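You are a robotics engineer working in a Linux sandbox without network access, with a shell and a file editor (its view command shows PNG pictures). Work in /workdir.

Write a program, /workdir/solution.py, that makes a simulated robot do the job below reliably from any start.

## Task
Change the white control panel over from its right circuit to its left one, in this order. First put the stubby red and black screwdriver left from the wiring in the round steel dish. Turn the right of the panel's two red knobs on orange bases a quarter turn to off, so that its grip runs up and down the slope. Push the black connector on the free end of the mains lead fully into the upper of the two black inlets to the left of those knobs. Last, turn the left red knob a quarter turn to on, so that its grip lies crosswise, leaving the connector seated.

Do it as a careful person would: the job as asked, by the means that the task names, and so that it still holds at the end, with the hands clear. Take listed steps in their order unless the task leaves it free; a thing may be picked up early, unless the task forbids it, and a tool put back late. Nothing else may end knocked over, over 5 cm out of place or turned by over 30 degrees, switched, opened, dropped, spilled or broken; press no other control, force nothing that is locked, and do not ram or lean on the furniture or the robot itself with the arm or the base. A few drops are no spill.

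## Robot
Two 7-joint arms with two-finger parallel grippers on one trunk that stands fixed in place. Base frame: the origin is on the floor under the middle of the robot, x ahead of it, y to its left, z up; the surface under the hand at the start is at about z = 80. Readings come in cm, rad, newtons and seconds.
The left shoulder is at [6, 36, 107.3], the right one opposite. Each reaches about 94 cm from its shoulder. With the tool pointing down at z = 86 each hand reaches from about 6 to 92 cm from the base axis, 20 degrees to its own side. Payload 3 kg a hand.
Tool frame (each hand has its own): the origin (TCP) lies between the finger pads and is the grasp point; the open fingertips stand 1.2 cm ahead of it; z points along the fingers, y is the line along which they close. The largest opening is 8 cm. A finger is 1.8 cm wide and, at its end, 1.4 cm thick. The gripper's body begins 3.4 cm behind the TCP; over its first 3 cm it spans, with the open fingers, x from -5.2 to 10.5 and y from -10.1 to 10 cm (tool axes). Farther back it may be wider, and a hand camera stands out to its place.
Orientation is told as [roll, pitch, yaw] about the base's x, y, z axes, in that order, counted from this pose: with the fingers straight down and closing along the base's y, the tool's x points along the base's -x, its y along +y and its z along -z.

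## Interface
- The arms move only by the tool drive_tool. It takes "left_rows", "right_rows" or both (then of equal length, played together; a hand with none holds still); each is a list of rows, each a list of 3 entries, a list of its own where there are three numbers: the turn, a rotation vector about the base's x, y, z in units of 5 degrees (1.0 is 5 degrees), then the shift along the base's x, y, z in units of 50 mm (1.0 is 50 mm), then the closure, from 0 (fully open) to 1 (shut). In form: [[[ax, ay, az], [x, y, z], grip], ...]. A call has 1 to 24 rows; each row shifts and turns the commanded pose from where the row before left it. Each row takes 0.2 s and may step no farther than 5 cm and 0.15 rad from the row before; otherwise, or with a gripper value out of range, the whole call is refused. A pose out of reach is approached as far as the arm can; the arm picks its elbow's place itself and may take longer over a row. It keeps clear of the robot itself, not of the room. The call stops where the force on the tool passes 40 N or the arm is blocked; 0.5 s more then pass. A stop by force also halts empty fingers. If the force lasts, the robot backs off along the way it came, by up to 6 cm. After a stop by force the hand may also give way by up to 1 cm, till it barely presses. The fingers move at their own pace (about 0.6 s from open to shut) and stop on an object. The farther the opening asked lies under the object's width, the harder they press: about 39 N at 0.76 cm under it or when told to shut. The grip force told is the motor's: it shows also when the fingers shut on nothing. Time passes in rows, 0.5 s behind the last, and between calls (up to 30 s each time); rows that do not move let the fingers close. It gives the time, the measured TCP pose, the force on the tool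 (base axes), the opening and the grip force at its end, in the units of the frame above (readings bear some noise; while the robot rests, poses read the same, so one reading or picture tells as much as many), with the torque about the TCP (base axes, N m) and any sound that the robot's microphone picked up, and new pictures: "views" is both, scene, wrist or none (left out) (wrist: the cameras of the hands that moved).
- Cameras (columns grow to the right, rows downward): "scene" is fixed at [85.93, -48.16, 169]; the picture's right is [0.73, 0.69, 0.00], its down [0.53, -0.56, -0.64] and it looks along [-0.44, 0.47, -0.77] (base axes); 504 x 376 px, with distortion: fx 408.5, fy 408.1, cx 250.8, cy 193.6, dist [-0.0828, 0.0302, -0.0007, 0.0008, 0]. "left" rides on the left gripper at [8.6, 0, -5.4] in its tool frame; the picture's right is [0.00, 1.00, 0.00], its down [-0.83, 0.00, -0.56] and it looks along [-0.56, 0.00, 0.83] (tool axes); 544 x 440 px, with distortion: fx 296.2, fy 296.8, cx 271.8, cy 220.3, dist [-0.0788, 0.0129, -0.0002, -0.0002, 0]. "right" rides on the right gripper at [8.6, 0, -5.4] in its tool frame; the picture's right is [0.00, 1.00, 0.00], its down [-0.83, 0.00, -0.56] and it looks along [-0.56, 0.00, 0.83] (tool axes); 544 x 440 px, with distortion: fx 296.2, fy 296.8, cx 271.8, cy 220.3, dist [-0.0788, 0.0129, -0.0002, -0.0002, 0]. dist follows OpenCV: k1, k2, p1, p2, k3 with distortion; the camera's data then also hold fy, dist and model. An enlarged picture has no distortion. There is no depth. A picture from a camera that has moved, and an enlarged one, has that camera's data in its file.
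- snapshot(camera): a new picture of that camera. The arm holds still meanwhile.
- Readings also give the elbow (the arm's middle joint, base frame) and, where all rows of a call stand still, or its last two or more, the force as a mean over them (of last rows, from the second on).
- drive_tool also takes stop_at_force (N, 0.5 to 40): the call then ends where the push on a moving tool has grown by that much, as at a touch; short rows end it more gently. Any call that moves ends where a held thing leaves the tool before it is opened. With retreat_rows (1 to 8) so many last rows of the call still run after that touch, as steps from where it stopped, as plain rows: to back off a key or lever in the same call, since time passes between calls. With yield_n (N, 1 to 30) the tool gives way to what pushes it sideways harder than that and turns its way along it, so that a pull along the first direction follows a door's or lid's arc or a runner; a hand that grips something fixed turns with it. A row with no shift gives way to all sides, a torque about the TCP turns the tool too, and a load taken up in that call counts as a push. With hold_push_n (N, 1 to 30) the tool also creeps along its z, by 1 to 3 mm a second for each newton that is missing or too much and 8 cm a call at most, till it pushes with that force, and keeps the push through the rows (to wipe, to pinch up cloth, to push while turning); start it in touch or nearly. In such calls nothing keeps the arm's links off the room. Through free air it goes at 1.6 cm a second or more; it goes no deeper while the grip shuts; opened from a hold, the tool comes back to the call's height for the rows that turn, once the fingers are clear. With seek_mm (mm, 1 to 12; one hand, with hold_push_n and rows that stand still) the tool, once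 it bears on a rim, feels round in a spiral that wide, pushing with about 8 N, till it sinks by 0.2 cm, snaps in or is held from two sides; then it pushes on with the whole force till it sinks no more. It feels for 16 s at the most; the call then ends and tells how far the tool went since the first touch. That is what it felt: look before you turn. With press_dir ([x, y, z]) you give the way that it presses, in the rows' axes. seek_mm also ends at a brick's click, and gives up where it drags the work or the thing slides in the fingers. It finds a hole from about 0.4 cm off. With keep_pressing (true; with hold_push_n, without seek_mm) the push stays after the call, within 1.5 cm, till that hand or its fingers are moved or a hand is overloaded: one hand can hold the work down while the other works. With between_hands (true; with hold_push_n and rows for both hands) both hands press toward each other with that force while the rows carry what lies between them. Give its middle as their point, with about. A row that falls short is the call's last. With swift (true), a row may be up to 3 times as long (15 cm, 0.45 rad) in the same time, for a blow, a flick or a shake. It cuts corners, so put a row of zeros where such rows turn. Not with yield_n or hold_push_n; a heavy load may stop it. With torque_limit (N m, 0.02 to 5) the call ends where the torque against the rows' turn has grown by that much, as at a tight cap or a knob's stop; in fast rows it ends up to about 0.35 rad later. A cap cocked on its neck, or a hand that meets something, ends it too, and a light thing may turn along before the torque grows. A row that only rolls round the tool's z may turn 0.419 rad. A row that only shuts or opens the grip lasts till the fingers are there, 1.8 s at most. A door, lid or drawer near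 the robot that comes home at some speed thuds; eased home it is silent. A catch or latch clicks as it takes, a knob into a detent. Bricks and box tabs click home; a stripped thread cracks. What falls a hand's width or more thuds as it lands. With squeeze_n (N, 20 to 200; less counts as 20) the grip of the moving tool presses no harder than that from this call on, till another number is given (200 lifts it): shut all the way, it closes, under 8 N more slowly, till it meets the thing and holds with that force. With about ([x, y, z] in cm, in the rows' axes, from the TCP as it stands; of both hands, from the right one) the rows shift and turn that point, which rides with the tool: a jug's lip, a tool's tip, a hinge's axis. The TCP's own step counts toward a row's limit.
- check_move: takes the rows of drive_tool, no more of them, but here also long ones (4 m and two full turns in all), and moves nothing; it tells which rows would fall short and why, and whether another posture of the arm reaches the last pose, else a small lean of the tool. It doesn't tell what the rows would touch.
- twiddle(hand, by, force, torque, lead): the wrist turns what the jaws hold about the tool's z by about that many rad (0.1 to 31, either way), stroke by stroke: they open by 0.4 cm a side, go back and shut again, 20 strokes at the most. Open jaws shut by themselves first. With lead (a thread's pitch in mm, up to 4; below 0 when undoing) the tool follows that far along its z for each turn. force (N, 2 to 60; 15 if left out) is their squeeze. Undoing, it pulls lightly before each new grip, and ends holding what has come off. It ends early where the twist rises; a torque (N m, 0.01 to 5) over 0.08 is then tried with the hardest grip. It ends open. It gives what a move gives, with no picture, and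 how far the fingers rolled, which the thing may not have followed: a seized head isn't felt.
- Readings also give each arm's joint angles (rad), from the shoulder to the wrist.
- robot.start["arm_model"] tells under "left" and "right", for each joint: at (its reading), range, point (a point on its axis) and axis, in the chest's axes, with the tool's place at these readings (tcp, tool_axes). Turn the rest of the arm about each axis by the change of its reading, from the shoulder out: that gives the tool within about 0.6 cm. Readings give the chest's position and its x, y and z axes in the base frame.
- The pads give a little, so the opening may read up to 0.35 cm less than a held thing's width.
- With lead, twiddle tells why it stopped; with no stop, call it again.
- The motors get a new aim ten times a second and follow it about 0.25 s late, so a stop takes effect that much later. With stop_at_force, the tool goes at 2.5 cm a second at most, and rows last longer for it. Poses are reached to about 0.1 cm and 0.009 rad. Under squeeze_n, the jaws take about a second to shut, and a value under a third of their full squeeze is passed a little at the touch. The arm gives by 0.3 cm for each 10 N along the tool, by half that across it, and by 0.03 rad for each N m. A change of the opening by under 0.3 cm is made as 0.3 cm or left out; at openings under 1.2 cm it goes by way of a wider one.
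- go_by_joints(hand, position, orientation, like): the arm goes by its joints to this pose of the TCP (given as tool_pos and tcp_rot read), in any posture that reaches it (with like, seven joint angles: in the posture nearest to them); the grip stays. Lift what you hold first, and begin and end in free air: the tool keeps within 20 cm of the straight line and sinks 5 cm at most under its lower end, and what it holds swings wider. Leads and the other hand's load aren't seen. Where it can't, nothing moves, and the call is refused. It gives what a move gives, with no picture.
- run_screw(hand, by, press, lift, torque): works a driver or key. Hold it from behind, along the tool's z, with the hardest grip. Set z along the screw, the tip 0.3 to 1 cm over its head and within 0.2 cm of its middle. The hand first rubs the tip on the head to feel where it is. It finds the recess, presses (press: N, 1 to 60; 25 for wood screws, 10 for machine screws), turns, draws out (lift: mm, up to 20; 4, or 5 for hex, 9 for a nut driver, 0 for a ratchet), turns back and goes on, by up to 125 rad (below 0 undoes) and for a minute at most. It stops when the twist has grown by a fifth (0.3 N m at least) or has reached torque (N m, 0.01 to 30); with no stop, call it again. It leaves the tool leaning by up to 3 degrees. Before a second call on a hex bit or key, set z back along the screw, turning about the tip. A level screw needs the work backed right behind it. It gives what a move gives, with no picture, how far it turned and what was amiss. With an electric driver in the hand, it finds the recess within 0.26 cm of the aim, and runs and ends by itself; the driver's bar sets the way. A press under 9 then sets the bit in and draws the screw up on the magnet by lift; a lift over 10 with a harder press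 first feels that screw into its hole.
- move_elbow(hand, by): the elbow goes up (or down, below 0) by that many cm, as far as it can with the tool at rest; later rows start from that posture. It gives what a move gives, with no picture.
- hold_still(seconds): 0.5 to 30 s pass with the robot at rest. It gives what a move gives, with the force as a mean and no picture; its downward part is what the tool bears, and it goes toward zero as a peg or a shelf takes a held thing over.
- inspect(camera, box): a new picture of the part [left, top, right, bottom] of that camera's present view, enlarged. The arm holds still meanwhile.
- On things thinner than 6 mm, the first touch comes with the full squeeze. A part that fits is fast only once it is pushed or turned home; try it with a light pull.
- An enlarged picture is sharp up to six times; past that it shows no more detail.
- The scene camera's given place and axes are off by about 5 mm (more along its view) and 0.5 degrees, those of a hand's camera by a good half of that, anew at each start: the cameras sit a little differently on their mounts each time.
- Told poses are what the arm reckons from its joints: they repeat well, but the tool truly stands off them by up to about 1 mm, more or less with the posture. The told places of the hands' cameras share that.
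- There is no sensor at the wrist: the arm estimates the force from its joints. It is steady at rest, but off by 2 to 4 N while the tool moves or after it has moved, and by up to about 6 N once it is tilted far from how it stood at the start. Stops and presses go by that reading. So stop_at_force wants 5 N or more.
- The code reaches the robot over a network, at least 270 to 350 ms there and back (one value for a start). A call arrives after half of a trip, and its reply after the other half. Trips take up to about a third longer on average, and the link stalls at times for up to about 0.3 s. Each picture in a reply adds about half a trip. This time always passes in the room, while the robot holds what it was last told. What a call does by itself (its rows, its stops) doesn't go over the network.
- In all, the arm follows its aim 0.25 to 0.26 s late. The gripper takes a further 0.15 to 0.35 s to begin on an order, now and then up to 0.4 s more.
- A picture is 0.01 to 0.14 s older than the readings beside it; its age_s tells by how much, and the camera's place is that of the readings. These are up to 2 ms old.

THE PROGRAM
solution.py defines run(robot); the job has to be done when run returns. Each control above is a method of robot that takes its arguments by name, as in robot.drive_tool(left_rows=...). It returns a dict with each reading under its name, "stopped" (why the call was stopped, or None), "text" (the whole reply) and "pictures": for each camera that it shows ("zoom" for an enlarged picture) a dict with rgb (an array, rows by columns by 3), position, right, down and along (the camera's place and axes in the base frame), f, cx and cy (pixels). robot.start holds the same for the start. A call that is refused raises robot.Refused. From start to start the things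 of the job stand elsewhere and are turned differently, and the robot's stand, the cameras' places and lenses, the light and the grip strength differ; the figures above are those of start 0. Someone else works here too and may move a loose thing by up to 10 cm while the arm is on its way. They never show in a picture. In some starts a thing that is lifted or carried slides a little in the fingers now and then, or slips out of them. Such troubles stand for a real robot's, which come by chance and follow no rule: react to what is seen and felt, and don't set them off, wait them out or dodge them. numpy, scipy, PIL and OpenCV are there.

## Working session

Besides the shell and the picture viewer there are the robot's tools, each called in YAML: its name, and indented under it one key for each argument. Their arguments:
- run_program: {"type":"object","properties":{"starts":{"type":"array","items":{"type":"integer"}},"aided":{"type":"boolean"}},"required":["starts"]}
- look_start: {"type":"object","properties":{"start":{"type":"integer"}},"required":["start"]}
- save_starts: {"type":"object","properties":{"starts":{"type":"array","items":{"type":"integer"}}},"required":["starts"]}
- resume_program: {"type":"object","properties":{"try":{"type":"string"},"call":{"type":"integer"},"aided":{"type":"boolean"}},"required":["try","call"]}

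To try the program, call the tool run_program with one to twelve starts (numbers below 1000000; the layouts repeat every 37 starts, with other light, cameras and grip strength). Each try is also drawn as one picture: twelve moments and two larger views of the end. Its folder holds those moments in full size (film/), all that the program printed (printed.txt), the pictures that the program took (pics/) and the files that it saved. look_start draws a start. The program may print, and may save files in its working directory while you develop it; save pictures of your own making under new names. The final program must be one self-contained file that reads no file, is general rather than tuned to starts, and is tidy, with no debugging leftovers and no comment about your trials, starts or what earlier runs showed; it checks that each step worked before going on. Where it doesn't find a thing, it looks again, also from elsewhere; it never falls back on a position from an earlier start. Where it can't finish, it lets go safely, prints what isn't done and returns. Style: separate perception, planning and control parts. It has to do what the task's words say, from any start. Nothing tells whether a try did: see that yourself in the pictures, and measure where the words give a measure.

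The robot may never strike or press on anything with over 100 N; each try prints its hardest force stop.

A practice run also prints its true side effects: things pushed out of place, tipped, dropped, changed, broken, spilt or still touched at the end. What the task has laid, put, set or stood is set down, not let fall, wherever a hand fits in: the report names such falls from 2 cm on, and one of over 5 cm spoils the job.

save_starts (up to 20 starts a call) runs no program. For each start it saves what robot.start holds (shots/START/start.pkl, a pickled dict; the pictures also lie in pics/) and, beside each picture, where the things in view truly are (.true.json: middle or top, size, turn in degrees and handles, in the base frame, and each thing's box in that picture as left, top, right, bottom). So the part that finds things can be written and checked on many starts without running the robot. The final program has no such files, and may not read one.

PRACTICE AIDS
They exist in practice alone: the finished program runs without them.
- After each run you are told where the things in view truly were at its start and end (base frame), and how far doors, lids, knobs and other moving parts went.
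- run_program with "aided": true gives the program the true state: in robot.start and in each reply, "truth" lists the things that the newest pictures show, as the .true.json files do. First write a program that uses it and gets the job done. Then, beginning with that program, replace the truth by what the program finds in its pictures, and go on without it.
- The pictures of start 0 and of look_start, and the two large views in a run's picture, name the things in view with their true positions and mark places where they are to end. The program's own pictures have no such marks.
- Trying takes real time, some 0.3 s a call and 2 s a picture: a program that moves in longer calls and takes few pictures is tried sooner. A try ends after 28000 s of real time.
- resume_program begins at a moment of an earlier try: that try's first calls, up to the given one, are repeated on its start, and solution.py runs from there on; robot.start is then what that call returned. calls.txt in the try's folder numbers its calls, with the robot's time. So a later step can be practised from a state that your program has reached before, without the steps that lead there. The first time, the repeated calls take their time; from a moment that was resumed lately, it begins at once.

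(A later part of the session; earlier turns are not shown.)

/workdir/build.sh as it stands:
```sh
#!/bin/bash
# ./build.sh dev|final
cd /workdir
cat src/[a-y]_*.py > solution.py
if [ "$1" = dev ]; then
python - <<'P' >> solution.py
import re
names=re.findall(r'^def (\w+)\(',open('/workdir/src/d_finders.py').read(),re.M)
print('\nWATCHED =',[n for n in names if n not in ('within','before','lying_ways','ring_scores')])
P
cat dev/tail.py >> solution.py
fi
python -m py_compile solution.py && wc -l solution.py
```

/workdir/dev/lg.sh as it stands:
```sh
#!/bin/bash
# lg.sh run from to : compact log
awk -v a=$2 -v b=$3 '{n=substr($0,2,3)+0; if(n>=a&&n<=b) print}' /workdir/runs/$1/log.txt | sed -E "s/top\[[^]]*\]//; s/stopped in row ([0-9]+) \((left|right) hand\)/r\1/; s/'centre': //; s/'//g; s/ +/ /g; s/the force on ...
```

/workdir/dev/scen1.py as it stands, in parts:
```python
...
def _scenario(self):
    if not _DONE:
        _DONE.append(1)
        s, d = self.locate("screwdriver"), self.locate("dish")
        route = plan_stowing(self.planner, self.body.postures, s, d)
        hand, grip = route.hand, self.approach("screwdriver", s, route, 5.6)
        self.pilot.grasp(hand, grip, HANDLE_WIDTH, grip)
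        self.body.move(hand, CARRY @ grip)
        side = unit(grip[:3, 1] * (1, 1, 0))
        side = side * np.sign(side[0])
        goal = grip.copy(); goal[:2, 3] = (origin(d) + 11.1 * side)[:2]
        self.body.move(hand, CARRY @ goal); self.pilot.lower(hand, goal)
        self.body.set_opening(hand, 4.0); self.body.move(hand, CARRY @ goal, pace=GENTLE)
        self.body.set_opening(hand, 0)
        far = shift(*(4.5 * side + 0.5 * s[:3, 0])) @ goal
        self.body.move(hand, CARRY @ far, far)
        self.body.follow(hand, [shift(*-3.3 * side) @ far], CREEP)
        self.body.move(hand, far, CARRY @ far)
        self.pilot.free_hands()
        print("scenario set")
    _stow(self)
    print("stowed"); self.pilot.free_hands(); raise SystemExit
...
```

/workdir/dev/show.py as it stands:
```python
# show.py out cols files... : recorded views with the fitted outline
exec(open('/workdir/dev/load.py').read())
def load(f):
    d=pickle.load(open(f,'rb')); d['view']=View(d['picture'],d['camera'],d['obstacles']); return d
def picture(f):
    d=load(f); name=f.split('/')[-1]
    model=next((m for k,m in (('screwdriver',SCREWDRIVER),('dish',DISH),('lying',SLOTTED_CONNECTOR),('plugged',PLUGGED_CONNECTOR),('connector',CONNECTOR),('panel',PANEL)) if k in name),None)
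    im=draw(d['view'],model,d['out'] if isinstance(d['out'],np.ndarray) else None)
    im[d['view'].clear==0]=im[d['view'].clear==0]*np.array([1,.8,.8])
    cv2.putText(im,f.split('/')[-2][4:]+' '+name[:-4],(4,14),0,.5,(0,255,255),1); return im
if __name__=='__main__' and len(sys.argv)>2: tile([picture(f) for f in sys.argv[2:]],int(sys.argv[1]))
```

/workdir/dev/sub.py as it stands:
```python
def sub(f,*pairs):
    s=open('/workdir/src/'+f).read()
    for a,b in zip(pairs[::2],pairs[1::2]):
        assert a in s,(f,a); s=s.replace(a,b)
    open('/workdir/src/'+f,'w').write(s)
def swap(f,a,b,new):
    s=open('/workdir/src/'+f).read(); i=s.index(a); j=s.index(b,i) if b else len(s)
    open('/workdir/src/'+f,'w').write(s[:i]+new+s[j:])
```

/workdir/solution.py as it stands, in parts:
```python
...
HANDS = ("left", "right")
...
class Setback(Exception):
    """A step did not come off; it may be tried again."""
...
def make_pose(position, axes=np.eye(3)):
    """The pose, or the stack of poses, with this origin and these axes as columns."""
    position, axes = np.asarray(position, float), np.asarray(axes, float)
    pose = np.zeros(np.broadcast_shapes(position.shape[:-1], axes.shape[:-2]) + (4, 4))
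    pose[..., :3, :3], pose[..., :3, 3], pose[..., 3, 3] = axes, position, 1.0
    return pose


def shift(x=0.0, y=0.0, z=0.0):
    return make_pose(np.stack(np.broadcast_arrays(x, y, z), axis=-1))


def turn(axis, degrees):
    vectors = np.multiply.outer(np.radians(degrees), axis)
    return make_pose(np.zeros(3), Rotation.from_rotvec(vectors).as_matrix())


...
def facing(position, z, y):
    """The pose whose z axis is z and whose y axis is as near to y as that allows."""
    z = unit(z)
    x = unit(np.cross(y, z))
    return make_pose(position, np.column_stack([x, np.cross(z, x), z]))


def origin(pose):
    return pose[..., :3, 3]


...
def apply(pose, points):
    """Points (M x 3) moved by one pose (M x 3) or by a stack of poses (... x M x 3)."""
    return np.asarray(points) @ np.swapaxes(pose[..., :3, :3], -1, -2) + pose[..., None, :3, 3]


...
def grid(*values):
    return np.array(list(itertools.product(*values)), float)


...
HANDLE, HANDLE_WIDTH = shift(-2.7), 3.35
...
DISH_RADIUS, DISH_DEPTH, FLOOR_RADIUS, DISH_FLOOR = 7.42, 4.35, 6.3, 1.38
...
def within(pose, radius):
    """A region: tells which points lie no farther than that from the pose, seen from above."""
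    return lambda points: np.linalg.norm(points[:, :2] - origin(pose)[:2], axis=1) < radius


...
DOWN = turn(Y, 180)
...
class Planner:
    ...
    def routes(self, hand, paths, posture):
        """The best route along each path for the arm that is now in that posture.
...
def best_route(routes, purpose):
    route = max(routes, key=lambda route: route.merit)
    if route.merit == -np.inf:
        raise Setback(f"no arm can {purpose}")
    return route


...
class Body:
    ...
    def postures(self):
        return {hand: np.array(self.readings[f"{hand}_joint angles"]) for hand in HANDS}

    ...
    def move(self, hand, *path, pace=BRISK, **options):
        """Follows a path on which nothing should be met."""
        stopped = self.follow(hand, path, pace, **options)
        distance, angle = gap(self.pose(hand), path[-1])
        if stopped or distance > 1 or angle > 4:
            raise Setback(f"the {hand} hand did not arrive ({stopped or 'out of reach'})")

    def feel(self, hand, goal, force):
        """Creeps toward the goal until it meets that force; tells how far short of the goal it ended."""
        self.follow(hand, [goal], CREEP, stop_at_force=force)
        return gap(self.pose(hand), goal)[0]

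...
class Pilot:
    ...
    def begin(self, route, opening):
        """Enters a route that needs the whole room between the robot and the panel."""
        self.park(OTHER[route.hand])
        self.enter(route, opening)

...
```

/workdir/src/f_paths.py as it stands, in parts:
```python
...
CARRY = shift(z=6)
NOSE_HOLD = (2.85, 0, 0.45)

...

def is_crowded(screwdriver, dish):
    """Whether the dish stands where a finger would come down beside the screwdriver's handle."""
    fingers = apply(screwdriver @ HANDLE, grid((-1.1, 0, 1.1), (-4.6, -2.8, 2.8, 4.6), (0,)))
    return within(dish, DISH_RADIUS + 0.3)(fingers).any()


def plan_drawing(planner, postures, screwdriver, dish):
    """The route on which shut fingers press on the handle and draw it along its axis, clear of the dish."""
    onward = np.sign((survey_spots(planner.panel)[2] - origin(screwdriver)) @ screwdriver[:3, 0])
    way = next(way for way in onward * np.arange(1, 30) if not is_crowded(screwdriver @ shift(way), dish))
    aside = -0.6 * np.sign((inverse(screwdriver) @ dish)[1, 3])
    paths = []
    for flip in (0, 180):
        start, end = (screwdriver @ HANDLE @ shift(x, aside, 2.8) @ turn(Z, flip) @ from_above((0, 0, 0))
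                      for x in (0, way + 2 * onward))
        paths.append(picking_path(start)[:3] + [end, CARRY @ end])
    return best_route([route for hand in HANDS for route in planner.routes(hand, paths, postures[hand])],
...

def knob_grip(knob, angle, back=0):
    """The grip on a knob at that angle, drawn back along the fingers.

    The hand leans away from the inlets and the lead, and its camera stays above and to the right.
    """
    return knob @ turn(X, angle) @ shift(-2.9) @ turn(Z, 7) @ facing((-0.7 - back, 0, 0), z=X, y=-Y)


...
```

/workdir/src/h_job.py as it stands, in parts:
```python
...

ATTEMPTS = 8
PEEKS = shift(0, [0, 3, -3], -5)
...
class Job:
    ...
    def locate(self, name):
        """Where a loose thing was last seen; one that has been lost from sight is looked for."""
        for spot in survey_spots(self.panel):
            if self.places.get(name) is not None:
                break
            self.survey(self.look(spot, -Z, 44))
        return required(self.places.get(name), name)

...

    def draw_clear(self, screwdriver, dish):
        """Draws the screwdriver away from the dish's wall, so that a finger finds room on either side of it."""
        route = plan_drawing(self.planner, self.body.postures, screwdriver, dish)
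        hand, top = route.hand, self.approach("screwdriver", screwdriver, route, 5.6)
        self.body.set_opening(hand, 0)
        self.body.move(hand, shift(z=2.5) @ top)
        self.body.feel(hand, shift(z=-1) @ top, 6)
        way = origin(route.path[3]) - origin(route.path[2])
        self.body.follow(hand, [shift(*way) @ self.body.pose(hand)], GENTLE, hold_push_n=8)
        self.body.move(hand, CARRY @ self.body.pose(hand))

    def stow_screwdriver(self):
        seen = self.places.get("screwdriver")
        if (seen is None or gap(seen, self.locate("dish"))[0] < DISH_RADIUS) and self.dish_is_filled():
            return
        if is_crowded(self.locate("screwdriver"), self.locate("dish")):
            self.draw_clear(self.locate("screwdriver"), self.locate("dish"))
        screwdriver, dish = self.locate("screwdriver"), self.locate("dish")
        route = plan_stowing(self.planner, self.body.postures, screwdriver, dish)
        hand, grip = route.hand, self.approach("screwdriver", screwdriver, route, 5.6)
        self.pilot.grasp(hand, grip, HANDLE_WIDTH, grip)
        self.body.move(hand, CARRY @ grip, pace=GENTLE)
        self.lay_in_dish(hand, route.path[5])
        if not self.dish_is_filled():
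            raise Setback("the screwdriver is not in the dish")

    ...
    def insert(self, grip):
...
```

run_program:
  starts: [54,52]
  aided: true

```text
start 54: the program ran to its end; ended at 322 s after 148 calls; force stops 2, the hardest at 40 N; side effects: none; picture: runs/025_start54/film.png
truly, at the start (base frame, cm): stubby screwdriver middle [40.0, 6.7, 81.6], turned 148.0 degrees; steel parts dish middle [44.5, -13.7, 82.1], turned 175.0 degrees; right isolator knob middle [84.1, -17.6, 100.6], turned to 90.0 degrees (shut 0.0, open 90.0); mains lead connector middle [57.8, 29.4, 81.0], turned 0.0 degrees; upper power inlet middle [87.4, 0.1, 99.6], turned -90.0 degrees; left isolator knob middle [84.0, -9.3, 100.6], turned to 0.0 degrees (shut 0.0, open 90.0)
truly, at the end (base frame, cm): stubby screwdriver middle [45.1, -2.2, 80.9], turned 45.0 degrees; steel parts dish middle [44.4, -13.8, 82.1], turned 171.0 degrees; mains lead connector middle [57.8, 29.4, 81.0], turned 0.0 degrees; upper power inlet middle [87.4, 0.1, 99.6], turned -90.0 degrees; left isolator knob middle [84.0, -9.3, 100.6], turned to 0.0 degrees (shut 0.0, open 90.0)
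truly, parts that move: right isolator knob turns from 0 (shut) to 90 (open) degrees: 90 at the start, 90 to 90 on the way, 90 at the end; left isolator knob turns from 0 (shut) to 90 (open) degrees: 0 at the start, 0 to 0 on the way, 0 at the end; first selector knob turns from 0 (shut) to 45 (open) degrees: 0 at the start, 0 to 0 on the way, 0 at the end; fifth selector knob turns from 0 (shut) to 45 (open) degrees: 0 at the start, 0 to 0 on the way, 0 at the end; fourth selector knob turns from 0 (shut) to 45 (open) degrees: 0 at the start, 0 to 0 on the way, 0 at the end; second selector knob turns from 0 (shut) to 45 (open) degrees: 0 at the start, 0 to 0 on the way, 0 at the end; third selector knob turns from 0 (shut) to 45 (open) degrees: 0 at the start, 0 to 0 on the way, 0 at the end; third breaker switch turns from 0 (shut) to 76 (open) degrees: -0 at the start, -0 to -0 on the way, -0 at the end
Setback: the screwdriver has moved
Setback: the screwdriver has moved
Setback: what the left hand held slipped out
Setback: what the left hand held slipped out
Setback: the left fingers met something on their way in
Setback: the left fingers met something on their way in
Setback: the right fingers met something on their way in
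Setback: the right fingers met something on their way in
Not done: put the screwdriver in the dish; turn the right knob off; plug the connector into the upper inlet; turn the left knob on
calls 148 clock 322.0 real 308

start 52: the program ran to its end; ended at 74 s after 33 calls; force stops 0; side effects: none; picture: runs/025_start52/film.png
truly, at the start (base frame, cm): stubby screwdriver middle [38.2, 16.5, 81.6], turned -118.0 degrees; steel parts dish middle [32.9, -7.1, 82.1], turned -14.0 degrees; right isolator knob middle [79.1, -12.6, 100.6], turned to 90.0 degrees (shut 0.0, open 90.0); mains lead connector middle [52.8, 34.4, 81.0], turned 0.0 degrees; upper power inlet middle [82.4, 5.1, 99.6], turned -90.0 degrees; left isolator knob middle [79.0, -4.3, 100.6], turned to 0.0 degrees (shut 0.0, open 90.0); fifth selector knob middle [85.0, -13.2, 105.3], turned to 0.0 degrees (shut 0.0, open 45.0); fourth selector knob middle [85.0, -6.5, 105.3], turned to 0.0 degrees (shut 0.0, open 45.0); steel armature plate middle [73.6, -5.1, 92.0], turned -90.0 degrees
truly, at the end (base frame, cm): stubby screwdriver middle [32.8, -7.0, 83.0], turned -113.0 degrees; steel parts dish middle [32.9, -7.1, 82.1], turned -14.0 degrees; right isolator knob middle [79.1, -12.6, 100.6], turned to 90.0 degrees (shut 0.0, open 90.0); mains lead connector middle [52.8, 34.4, 81.0], turned 0.0 degrees; upper power inlet middle [82.4, 5.1, 99.6], turned -90.0 degrees; left isolator knob middle [79.0, -4.3, 100.6], turned to 0.0 degrees (shut 0.0, open 90.0)
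truly, parts that move: right isolator knob turns from 0 (shut) to 90 (open) degrees: 90 at the start, 90 to 90 on the way, 90 at the end; left isolator knob turns from 0 (shut) to 90 (open) degrees: 0 at the start, 0 to 0 on the way, 0 at the end; fifth selector knob turns from 0 (shut) to 45 (open) degrees: 0 at the start, 0 to 0 on the way, 0 at the end; fourth selector knob turns from 0 (shut) to 45 (open) degrees: 0 at the start, 0 to 0 on the way, 0 at the end
Setback: the screwdriver has moved
stowed
```

```bash
cd /workdir && dev/lg.sh 025_start54 9 104 175 | grep -E "find_screw|>>>|STOP|draw_clear| w 3\.[0-9]* $" | grep -v "find_conn" | sed -E 's/err.*//; s/F \[[^]]*\] T[0-9.]*//' | head -48; python dev/show.py 3 $(ls runs/025_start54/v*_find_screwdriver.pkl | tail -9 | head -6)
```

```text
[ 9 18.5] find_screwdriver [46.79 6.85 81.73] h133.0 p1.4 [[(0.94, 79), (0.94, 79)]] {[48.8, 6.5, 81.6], yaw: 130.0, tilt: 0} 
[ 9 18.5] >>> Setback: the screwdriver has moved
[ 16 34.9] find_screwdriver [49.77 6.53 81.73] h129.8 p1.2 [[(0.98, 87), (0.98, 87)]] {[49.8, 6.5, 81.6], yaw: 130.0, tilt: 0} 
[ 16 34.9] >>> Setback: the screwdriver has moved
[ 23 52.5] find_screwdriver [49.78 6.55 81.74] h129.2 p1.0 [[(0.99, 95), (0.99, 95)]] {[49.8, 6.5, 81.6], yaw: 130.0, tilt: 0} 
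[ 26 61.2] stow_screwdriver drive l [51.44 4.57 82. ]  w 3.5 
[ 27 63.4] stow_screwdriver drive l [51.47 4.47 88.04]  w 3.5 
[ 28 65.4] lay_in_dish drive l [48.52 -7.05 87.97]  w 0.0 STOP r6: the held thing left the tool; the comman 
[ 28 65.4] >>> Setback: what the left hand held slipped out
[ 34 77.0] find_screwdriver [46.71 0.21 81.66] h140.3 p0.0 [[(0.95, 39), (0.95, 39)]] {[46.8, 0.4, 81.6], yaw: 137.0, tilt: 22} 
[ 39 92.3] find_screwdriver [46.75 0.32 81.74] h139.6 p0.9 [[(0.99, 95), (0.98, 96)]] {[46.8, 0.4, 81.6], yaw: 137.0, tilt: 22} 
[ 42 100.9] stow_screwdriver drive l [48.82 -1.39 81.83]  w 3.5 
[ 43 103.2] stow_screwdriver drive l [48.79 -1.48 87.94]  w 3.5 
[ 44 105.0] lay_in_dish drive l [ 46.98 -13.32 87.8 ]  w 0.0 STOP r6: the held thing left the tool; the comman 
[ 44 105.0] >>> Setback: what the left hand held slipped out
[ 50 116.0] find_screwdriver [44.99 -2.34 81.64] h44.1 p-0.1 [[(0.82, 39), (0.79, 39)]] {[44.9, -2.4, 80.9], yaw: 45.0, tilt: 166} 
[ 54 124.6] find_screwdriver [44.93 -2.3 81.67] h45.1 p0.2 [[(0.92, 74), (0.9, 73)]] {[44.9, -2.4, 80.9], yaw: 45.0, tilt: 166} 
[ 55 128.0] draw_clear drive r [42.61 -3.8 92.4 ]  w 0.0 
[ 56 129.4] draw_clear drive r [42.61 -3.84 86.93]  w 0.0 
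[ 57 132.3] draw_clear drive r stop_at_force=6 [42.61 -3.83 84.54]  w 0.0 STOP r10: the force on the tool changed by as mu 
[ 58 133.8] draw_clear drive r hold_push_n=8 [43.94 -2.51 84.31]  w 1.0 STOP r4: the force on the tool passed its limit [stops so far: 1, the hardest at
[ 59 135.2] draw_clear drive r [43.88 -2.55 90.3 ]  w 0.0 [stops so far: 1, the hardest at 40 N] 
[ 63 143.5] find_screwdriver [44.83 -2.27 81.65] h47.0 p0.1 [[(0.88, 34), (0.88, 34)]] {[44.9, -2.3, 80.9], yaw: 45.0, tilt: 166} 
[ 67 154.6] find_screwdriver [44.94 -2.27 81.71] h45.5 p0.8 [[(0.9, 96), (0.89, 96)]] {[44.9, -2.3, 80.9], yaw: 45.0, tilt: 166} 
[ 69 159.0] stow_screwdriver drive l stop_at_force=9 [43.13 -4.13 85.42]  w 5.58 STOP r4: force
[ 69 159.0] >>> Setback: the left fingers met something on their way in
[ 75 171.2] find_screwdriver [45.05 -2.27 81.64] h44.1 p-0.1 [[(0.87, 39), (0.87, 39)]] {[44.9, -2.3, 80.9], yaw: 45.0, tilt: 166} 
[ 79 179.1] find_screwdriver [44.99 -2.22 81.67] h45.8 p0.1 [[(0.93, 74), (0.92, 74)]] {[44.9, -2.3, 80.9], yaw: 45.0, tilt: 166} 
[ 80 182.4] draw_clear drive r [42.64 -3.66 92.45]  w 0.0 [stops so far: 1, the hardest at 40 N] 
[ 81 183.9] draw_clear drive r [42.63 -3.77 86.86]  w 0.0 [stops so far: 1, the hardest at 40 N] 
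[ 82 186.9] draw_clear drive r stop_at_force=6 [42.64 -3.81 84.53]  w 0.0 STOP r11: the force on the tool changed by as mu [stops so far: 1, the hardest
[ 83 188.7] draw_clear drive r hold_push_n=8 [46.26 -0.23 83.94]  w 0.0 [stops so far: 1, the hardest at 40 N] grip 19
[ 84 190.1] draw_clear drive r [46.22 -0.28 89.94]  w 0.0 [stops so far: 1, the hardest at 40 N] 
[ 88 198.2] find_screwdriver [44.89 -2.23 81.65] h46.6 p0.2 [[(0.97, 34), (0.97, 34)]] {[45.0, -2.3, 80.9], yaw: 45.0, tilt: 166} 
[ 92 207.5] find_screwdriver [44.99 -2.19 81.71] h45.2 p0.8 [[(0.9, 96), (0.9, 96)]] {[45.0, -2.3, 80.9], yaw: 45.0, tilt: 166} 
[ 94 211.6] stow_screwdriver drive l stop_at_force=9 [43.2 -4.15 85.41]  w 5.58 STOP r5: force
[ 94 211.6] >>> Setback: the left fingers met something on their way in
[100 223.8] find_screwdriver [45.11 -2.21 81.65] h43.8 p-0.1 [[(0.87, 39), (0.87, 39)]] {[45.0, -2.3, 80.9], yaw: 45.0, tilt: 166} 
[104 230.7] find_screwdriver [45.05 -2.21 81.67] h45.6 p0.2 [[(0.93, 74), (0.92, 74)]] {[45.0, -2.3, 80.9], yaw: 45.0, tilt: 166} 
```

View /workdir/viz/m.png

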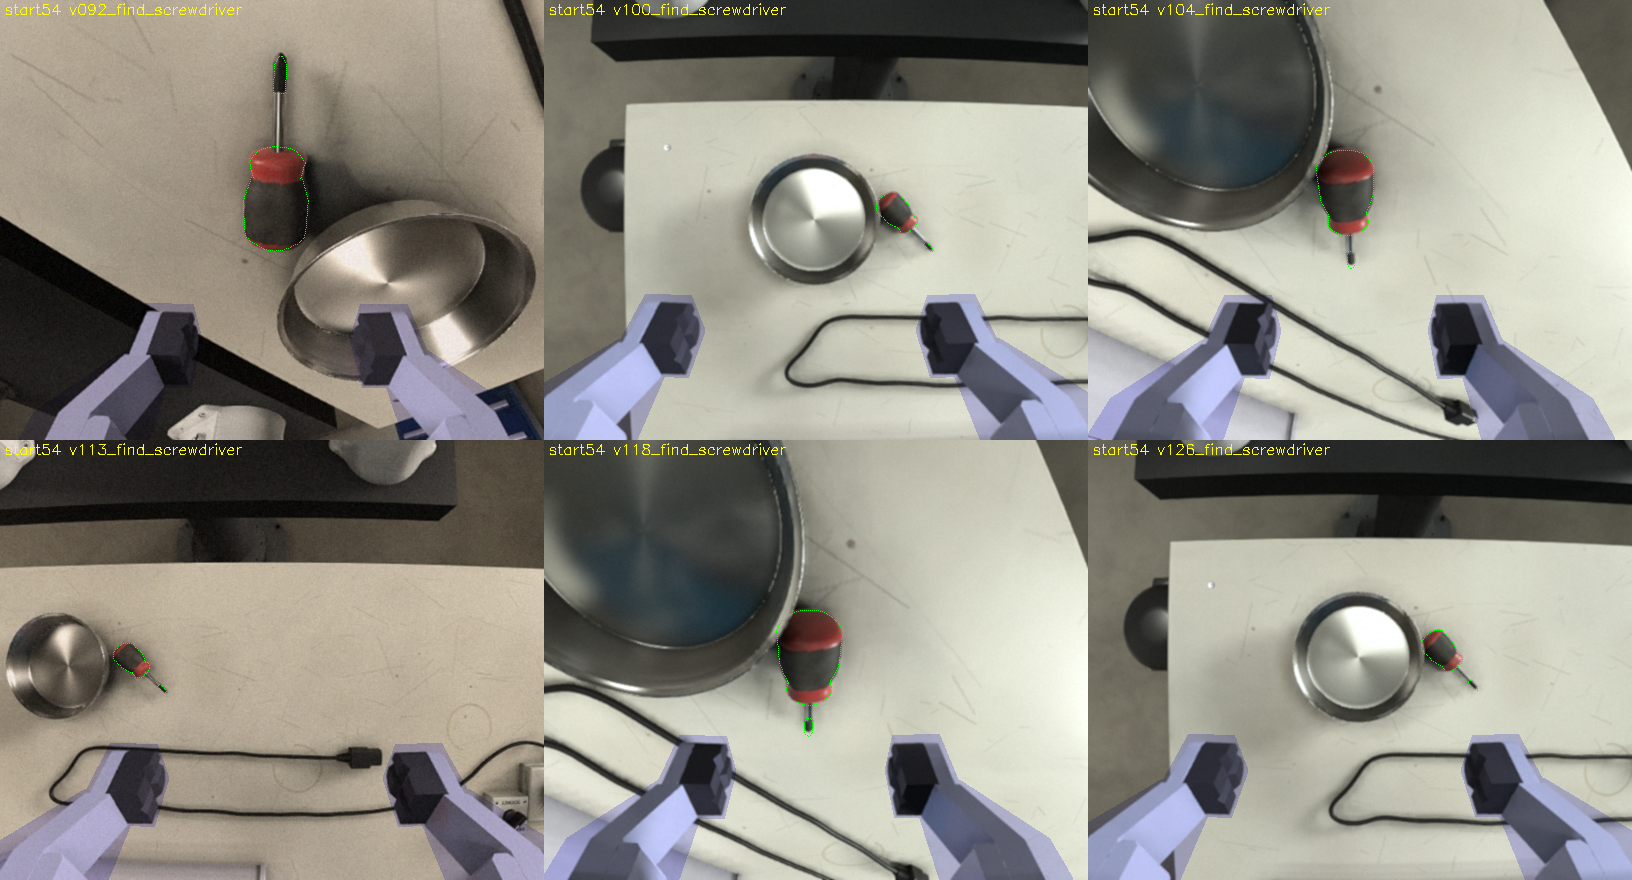

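```bash
cd /workdir && python - <<'P'
import sys; sys.path.insert(0,'dev')
from sub import *
swap('f_paths.py','def is_crowded','def knob_grip','''def is_crowded(screwdriver, dish):
    """Whether the dish stands where a finger would come down beside the screwdriver's handle."""
    fingers = apply(screwdriver @ HANDLE, grid((-1.1, 0, 1.1), (-5, -2.5, 2.5, 5), (0,)))
    return within(dish, DISH_RADIUS + 0.3)(fingers).any()


def plan_shoving(planner, postures, screwdriver, dish):
    """The route on which shut fingers in the dish shove the screwdriver off with its wall and take it back again."""
    middle = facing(origin(dish) + DISH_DEPTH * Z, z=Z, y=np.cross(Z, origin(screwdriver @ HANDLE) - origin(dish)))
    stations = middle @ make_pose([(0, 0, 14), (0, 0, 0), (DISH_PLAY + 5, 0, 0), (-DISH_PLAY, 0, 0), (0, 0, 0)])
    paths = [stations @ turn(Z, heading) @ DOWN for heading in (0, 90, 180, 270)]
    return best_route([route for hand in HANDS for route in planner.routes(hand, paths, postures[hand])],
                      "shove the screwdriver off the dish")


''')
sub('f_paths.py','NOSE_HOLD =','DISH_PLAY = 5.7  # how far shut fingers move from the middle of the dish before they meet its wall\nNOSE_HOLD =')
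swap('h_job.py','    def draw_clear','    def stow_screwdriver','''    def make_room(self, screwdriver, dish):
        """Opens a gap for a finger between the screwdriver and the dish, which ends where it stood."""
        route = plan_shoving(self.planner, self.body.postures, screwdriver, dish)
        self.pilot.begin(route, 0)
        self.body.move(route.hand, shift(z=3) @ route.path[1])
        if self.body.feel(route.hand, route.path[1], 8) > 0.4:
            raise Setback("the fingers did not get into the dish")
        self.places["screwdriver"] = None
        self.body.move(route.hand, *route.path[2:], pace=0.6)
        self.body.move(route.hand, route.path[0])

''')
sub('h_job.py','''        if is_crowded(self.locate("screwdriver"), self.locate("dish")):
            self.draw_clear(self.locate("screwdriver"), self.locate("dish"))
        screwdriver, dish = self.locate("screwdriver"), self.locate("dish")
''','''        screwdriver, dish = self.locate("screwdriver"), self.locate("dish")
        if is_crowded(screwdriver, dish):
            self.make_room(screwdriver, dish)
            raise Setback("the screwdriver lay against the dish")
''','screwdriver, route, 5.6)','screwdriver, route, 5)','ATTEMPTS = 8','ATTEMPTS = 12')
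P
sed -i 's/^    if not _DONE:$/    if not _DONE and self.places.get("screwdriver") is not None:/; s/^        _DONE.append(1)$//; s/^        print("scenario set")/        print("scenario set"); _DONE.append(1)/; s/^    _stow(self)$/    if not _DONE: self.locate("screwdriver"); raise Setback("again")\n    _stow(self)/' dev/scen1.py
./build.sh dev; cat dev/scen1.py >> solution.py
```

```text
1550 solution.py
```

run_program:
  starts: [54,52]
  aided: true

```text
start 54: the program ran to its end; ended at 185 s after 79 calls; force stops 0; side effects: none; picture: runs/026_start54/film.png
truly, at the start (base frame, cm): stubby screwdriver middle [40.0, 6.7, 81.6], turned 148.0 degrees; steel parts dish middle [44.5, -13.7, 82.1], turned 175.0 degrees; right isolator knob middle [84.1, -17.6, 100.6], turned to 90.0 degrees (shut 0.0, open 90.0); mains lead connector middle [57.8, 29.4, 81.0], turned 0.0 degrees; upper power inlet middle [87.4, 0.1, 99.6], turned -90.0 degrees; left isolator knob middle [84.0, -9.3, 100.6], turned to 0.0 degrees (shut 0.0, open 90.0)
truly, at the end (base frame, cm): stubby screwdriver middle [44.7, -13.9, 83.0], turned 175.0 degrees; steel parts dish middle [44.7, -13.9, 82.1], turned 178.0 degrees; upper power inlet middle [87.4, 0.1, 99.6], turned -90.0 degrees; left isolator knob middle [84.0, -9.3, 100.6], turned to 0.0 degrees (shut 0.0, open 90.0)
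truly, parts that move: right isolator knob turns from 0 (shut) to 90 (open) degrees: 90 at the start, 90 to 90 on the way, 90 at the end; left isolator knob turns from 0 (shut) to 90 (open) degrees: 0 at the start, 0 to 0 on the way, 0 at the end; first selector knob turns from 0 (shut) to 45 (open) degrees: 0 at the start, 0 to 0 on the way, 0 at the end; fifth selector knob turns from 0 (shut) to 45 (open) degrees: 0 at the start, 0 to 0 on the way, 0 at the end; fourth selector knob turns from 0 (shut) to 45 (open) degrees: 0 at the start, 0 to 0 on the way, 0 at the end; third selector knob turns from 0 (shut) to 45 (open) degrees: 0 at the start, 0 to 0 on the way, 0 at the end; second selector knob turns from 0 (shut) to 45 (open) degrees: 0 at the start, 0 to 0 on the way, 0 at the end
scenario set
Setback: the screwdriver lay against the dish
Setback: what the left hand held slipped out
stowed

start 52: the program ran to its end; ended at 148 s after 65 calls; force stops 0; side effects: none; picture: runs/026_start52/film.png
truly, at the start (base frame, cm): stubby screwdriver middle [38.2, 16.5, 81.6], turned -118.0 degrees; steel parts dish middle [32.9, -7.1, 82.1], turned -14.0 degrees; right isolator knob middle [79.1, -12.6, 100.6], turned to 90.0 degrees (shut 0.0, open 90.0); mains lead connector middle [52.8, 34.4, 81.0], turned 0.0 degrees; upper power inlet middle [82.4, 5.1, 99.6], turned -90.0 degrees; left isolator knob middle [79.0, -4.3, 100.6], turned to 0.0 degrees (shut 0.0, open 90.0); fifth selector knob middle [85.0, -13.2, 105.3], turned to 0.0 degrees (shut 0.0, open 45.0); fourth selector knob middle [85.0, -6.5, 105.3], turned to 0.0 degrees (shut 0.0, open 45.0); steel armature plate middle [73.6, -5.1, 92.0], turned -90.0 degrees
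truly, at the end (base frame, cm): stubby screwdriver middle [32.7, -6.6, 83.0], turned -156.0 degrees; steel parts dish middle [32.9, -6.7, 82.1], turned -20.0 degrees; right isolator knob middle [79.1, -12.6, 100.6], turned to 90.0 degrees (shut 0.0, open 90.0); mains lead connector middle [52.8, 34.4, 81.0], turned 0.0 degrees; upper power inlet middle [82.4, 5.1, 99.6], turned -90.0 degrees; left isolator knob middle [79.0, -4.3, 100.6], turned to 0.0 degrees (shut 0.0, open 90.0)
truly, parts that move: right isolator knob turns from 0 (shut) to 90 (open) degrees: 90 at the start, 90 to 90 on the way, 90 at the end; left isolator knob turns from 0 (shut) to 90 (open) degrees: 0 at the start, 0 to 0 on the way, 0 at the end; fifth selector knob turns from 0 (shut) to 45 (open) degrees: 0 at the start, 0 to 0 on the way, 0 at the end; fourth selector knob turns from 0 (shut) to 45 (open) degrees: 0 at the start, 0 to 0 on the way, 0 at the end; bench socket knob turns from -45 (shut) to 45 (open) degrees: 45 at the start, 45 to 45 on the way, 45 at the end; supply changeover knob turns from -45 (shut) to 45 (open) degrees: -45 at the start, -45 to -45 on the way, -45 at the end; third selector knob turns from 0 (shut) to 45 (open) degrees: 0 at the start, 0 to 0 on the way, 0 at the end
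scenario set
Setback: the screwdriver lay against the dish
stowed
```

```bash
cd /workdir && for s in 54 52; do dev/lg.sh 026_start$s 26 75 175 | grep -E "find_screw|>>>|make_room|find_dish" | sed -E 's/err.*//; s/\[\[[^{]*\]\]//' | head -17; done
```

```text
[ 26 54.6] >>> scenario set
[ 28 57.8] find_screwdriver [47.35 -3.49 81.64] h121.2 p-0.0  {[47.3, -3.4, 81.6], yaw: 121.0, tilt: 0} 
[ 28 57.8] find_dish [ 44.4 -14.03 80. ] h0.0 p-0.0 [] {[44.3, -13.9, 82.1], yaw: 175.0, tilt: 0} 
[ 29 63.0] make_room go_by r [ 34. -56.99 123.97] F [ 2.2 -1.3 0.5] T0.34 w 8.0 
[ 30 65.8] make_room go_by l [ 44.37 -14. 98.36] F [1.7 0.3 0.3] T0.23 w 1.5 
[ 31 67.4] make_room drive l [ 44.4 -14.01 98.35] F [1.6 0.4 0.1] T0.27 w 0.0 
[ 32 69.2] make_room drive l [ 44.37 -14.07 87.29] F [0.5 1.8 1.2] T0.28 w 0.0 
[ 33 72.0] make_room drive l stop_at_force=8 [ 44.41 -14.06 84.47] F [-0.2 0.5 1.1] T0.12 w 0.0 
[ 34 77.7] make_room drive l [47.82 -7.62 84.3 ] F [0.3 2.2 0.2] T0.34 w 0.0 
[ 35 83.3] make_room drive l [ 42.45 -18.07 84.29] F [-0.6 -0.2 0.3] T0.22 w 0.0 
[ 36 85.7] make_room drive l [ 44.59 -14.06 84.34] F [0.5 0.7 0. ] T0.27 w 0.0 
[ 37 87.9] make_room drive l [ 44.42 -13.96 98.25] F [1.7 0.9 0.4] T0.26 w 0.0 
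[ 37 87.9] >>> Setback: the screwdriver lay against the dish
[ 42 98.2] find_screwdriver [47.38 -1.74 81.63] h173.5 p0.1  {[47.4, -1.6, 81.6], yaw: 173.0, tilt: 0} 
[ 42 98.2] find_dish [ 44.82 -14.07 80. ] h0.0 p-0.0 [] {[44.7, -13.9, 82.1], yaw: 178.0, tilt: 0} 
[ 47 112.2] find_screwdriver [47.41 -1.61 81.75] h171.8 p1.1  {[47.4, -1.6, 81.6], yaw: 173.0, tilt: 0} 
[ 51 122.3] >>> Setback: what the left hand held slipped out
[ 26 51.8] >>> scenario set
[ 29 56.5] find_screwdriver [ 40.05 -14.51 81.64] h-96.5 p-0.0  {[40.0, -14.6, 81.6], yaw: -98.0, tilt: 22} 
[ 29 56.5] find_dish [32.69 -6.86 80. ] h0.0 p-0.0 [] {[32.7, -7.0, 82.1], yaw: -14.0, tilt: 0} 
[ 30 60.8] make_room go_by r [ 33.95 -56.98 124. ] F [ 1. -2.3 0. ] T0.17 w 8.0 
[ 31 64.3] make_room go_by l [32.75 -6.92 98.31] F [0.4 1.3 0.8] T0.16 w 8.0 
[ 32 66.3] make_room drive l [32.74 -6.91 98.31] F [0.2 1.4 0.9] T0.17 w 0.0 
[ 33 68.2] make_room drive l [32.6 -6.78 87.35] F [-1.8 1.6 1.9] T0.34 w 0.0 
[ 34 71.2] make_room drive l stop_at_force=8 [32.79 -6.89 84.4 ] F [-2.6 -1.3 2.3] T0.29 w 0.0 
[ 35 76.8] make_room drive l [ 38.62 -10.77 84.45] F [0.3 1.2 1.9] T0.16 w 0.0 
[ 36 82.4] make_room drive l [28.79 -4.37 84.39] F [-1.7 0.7 1.3] T0.22 w 0.0 
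[ 37 84.8] make_room drive l [32.67 -6.78 84.4 ] F [-0.8 1.2 2.5] T0.23 w 0.0 
[ 38 86.8] make_room drive l [32.63 -6.93 98.33] F [1.3 0.1 0.1] T0.08 w 0.0 
[ 38 86.8] >>> Setback: the screwdriver lay against the dish
[ 43 95.6] find_screwdriver [ 41.05 -16.03 81.65] h-154.4 p0.1  {[41.0, -16.1, 81.6], yaw: -155.0, tilt: 22} 
[ 43 95.6] find_dish [33.01 -6.63 80. ] h0.0 p-0.0 [] {[32.9, -6.7, 82.1], yaw: -20.0, tilt: 0} 
[ 48 110.9] find_screwdriver [ 41. -16.2 81.64] h-153.3 p0.2  {[41.0, -16.1, 81.6], yaw: -155.0, tilt: 22} 
[ 55 124.5] find_dish [32.72 -6.61 80. ] h0.0 p-0.0 [] {[32.9, -6.7, 82.1], yaw: -20.0, tilt: 0} 
```

```bash
cd /workdir && ./build.sh dev
```

```text
1550 solution.py
```

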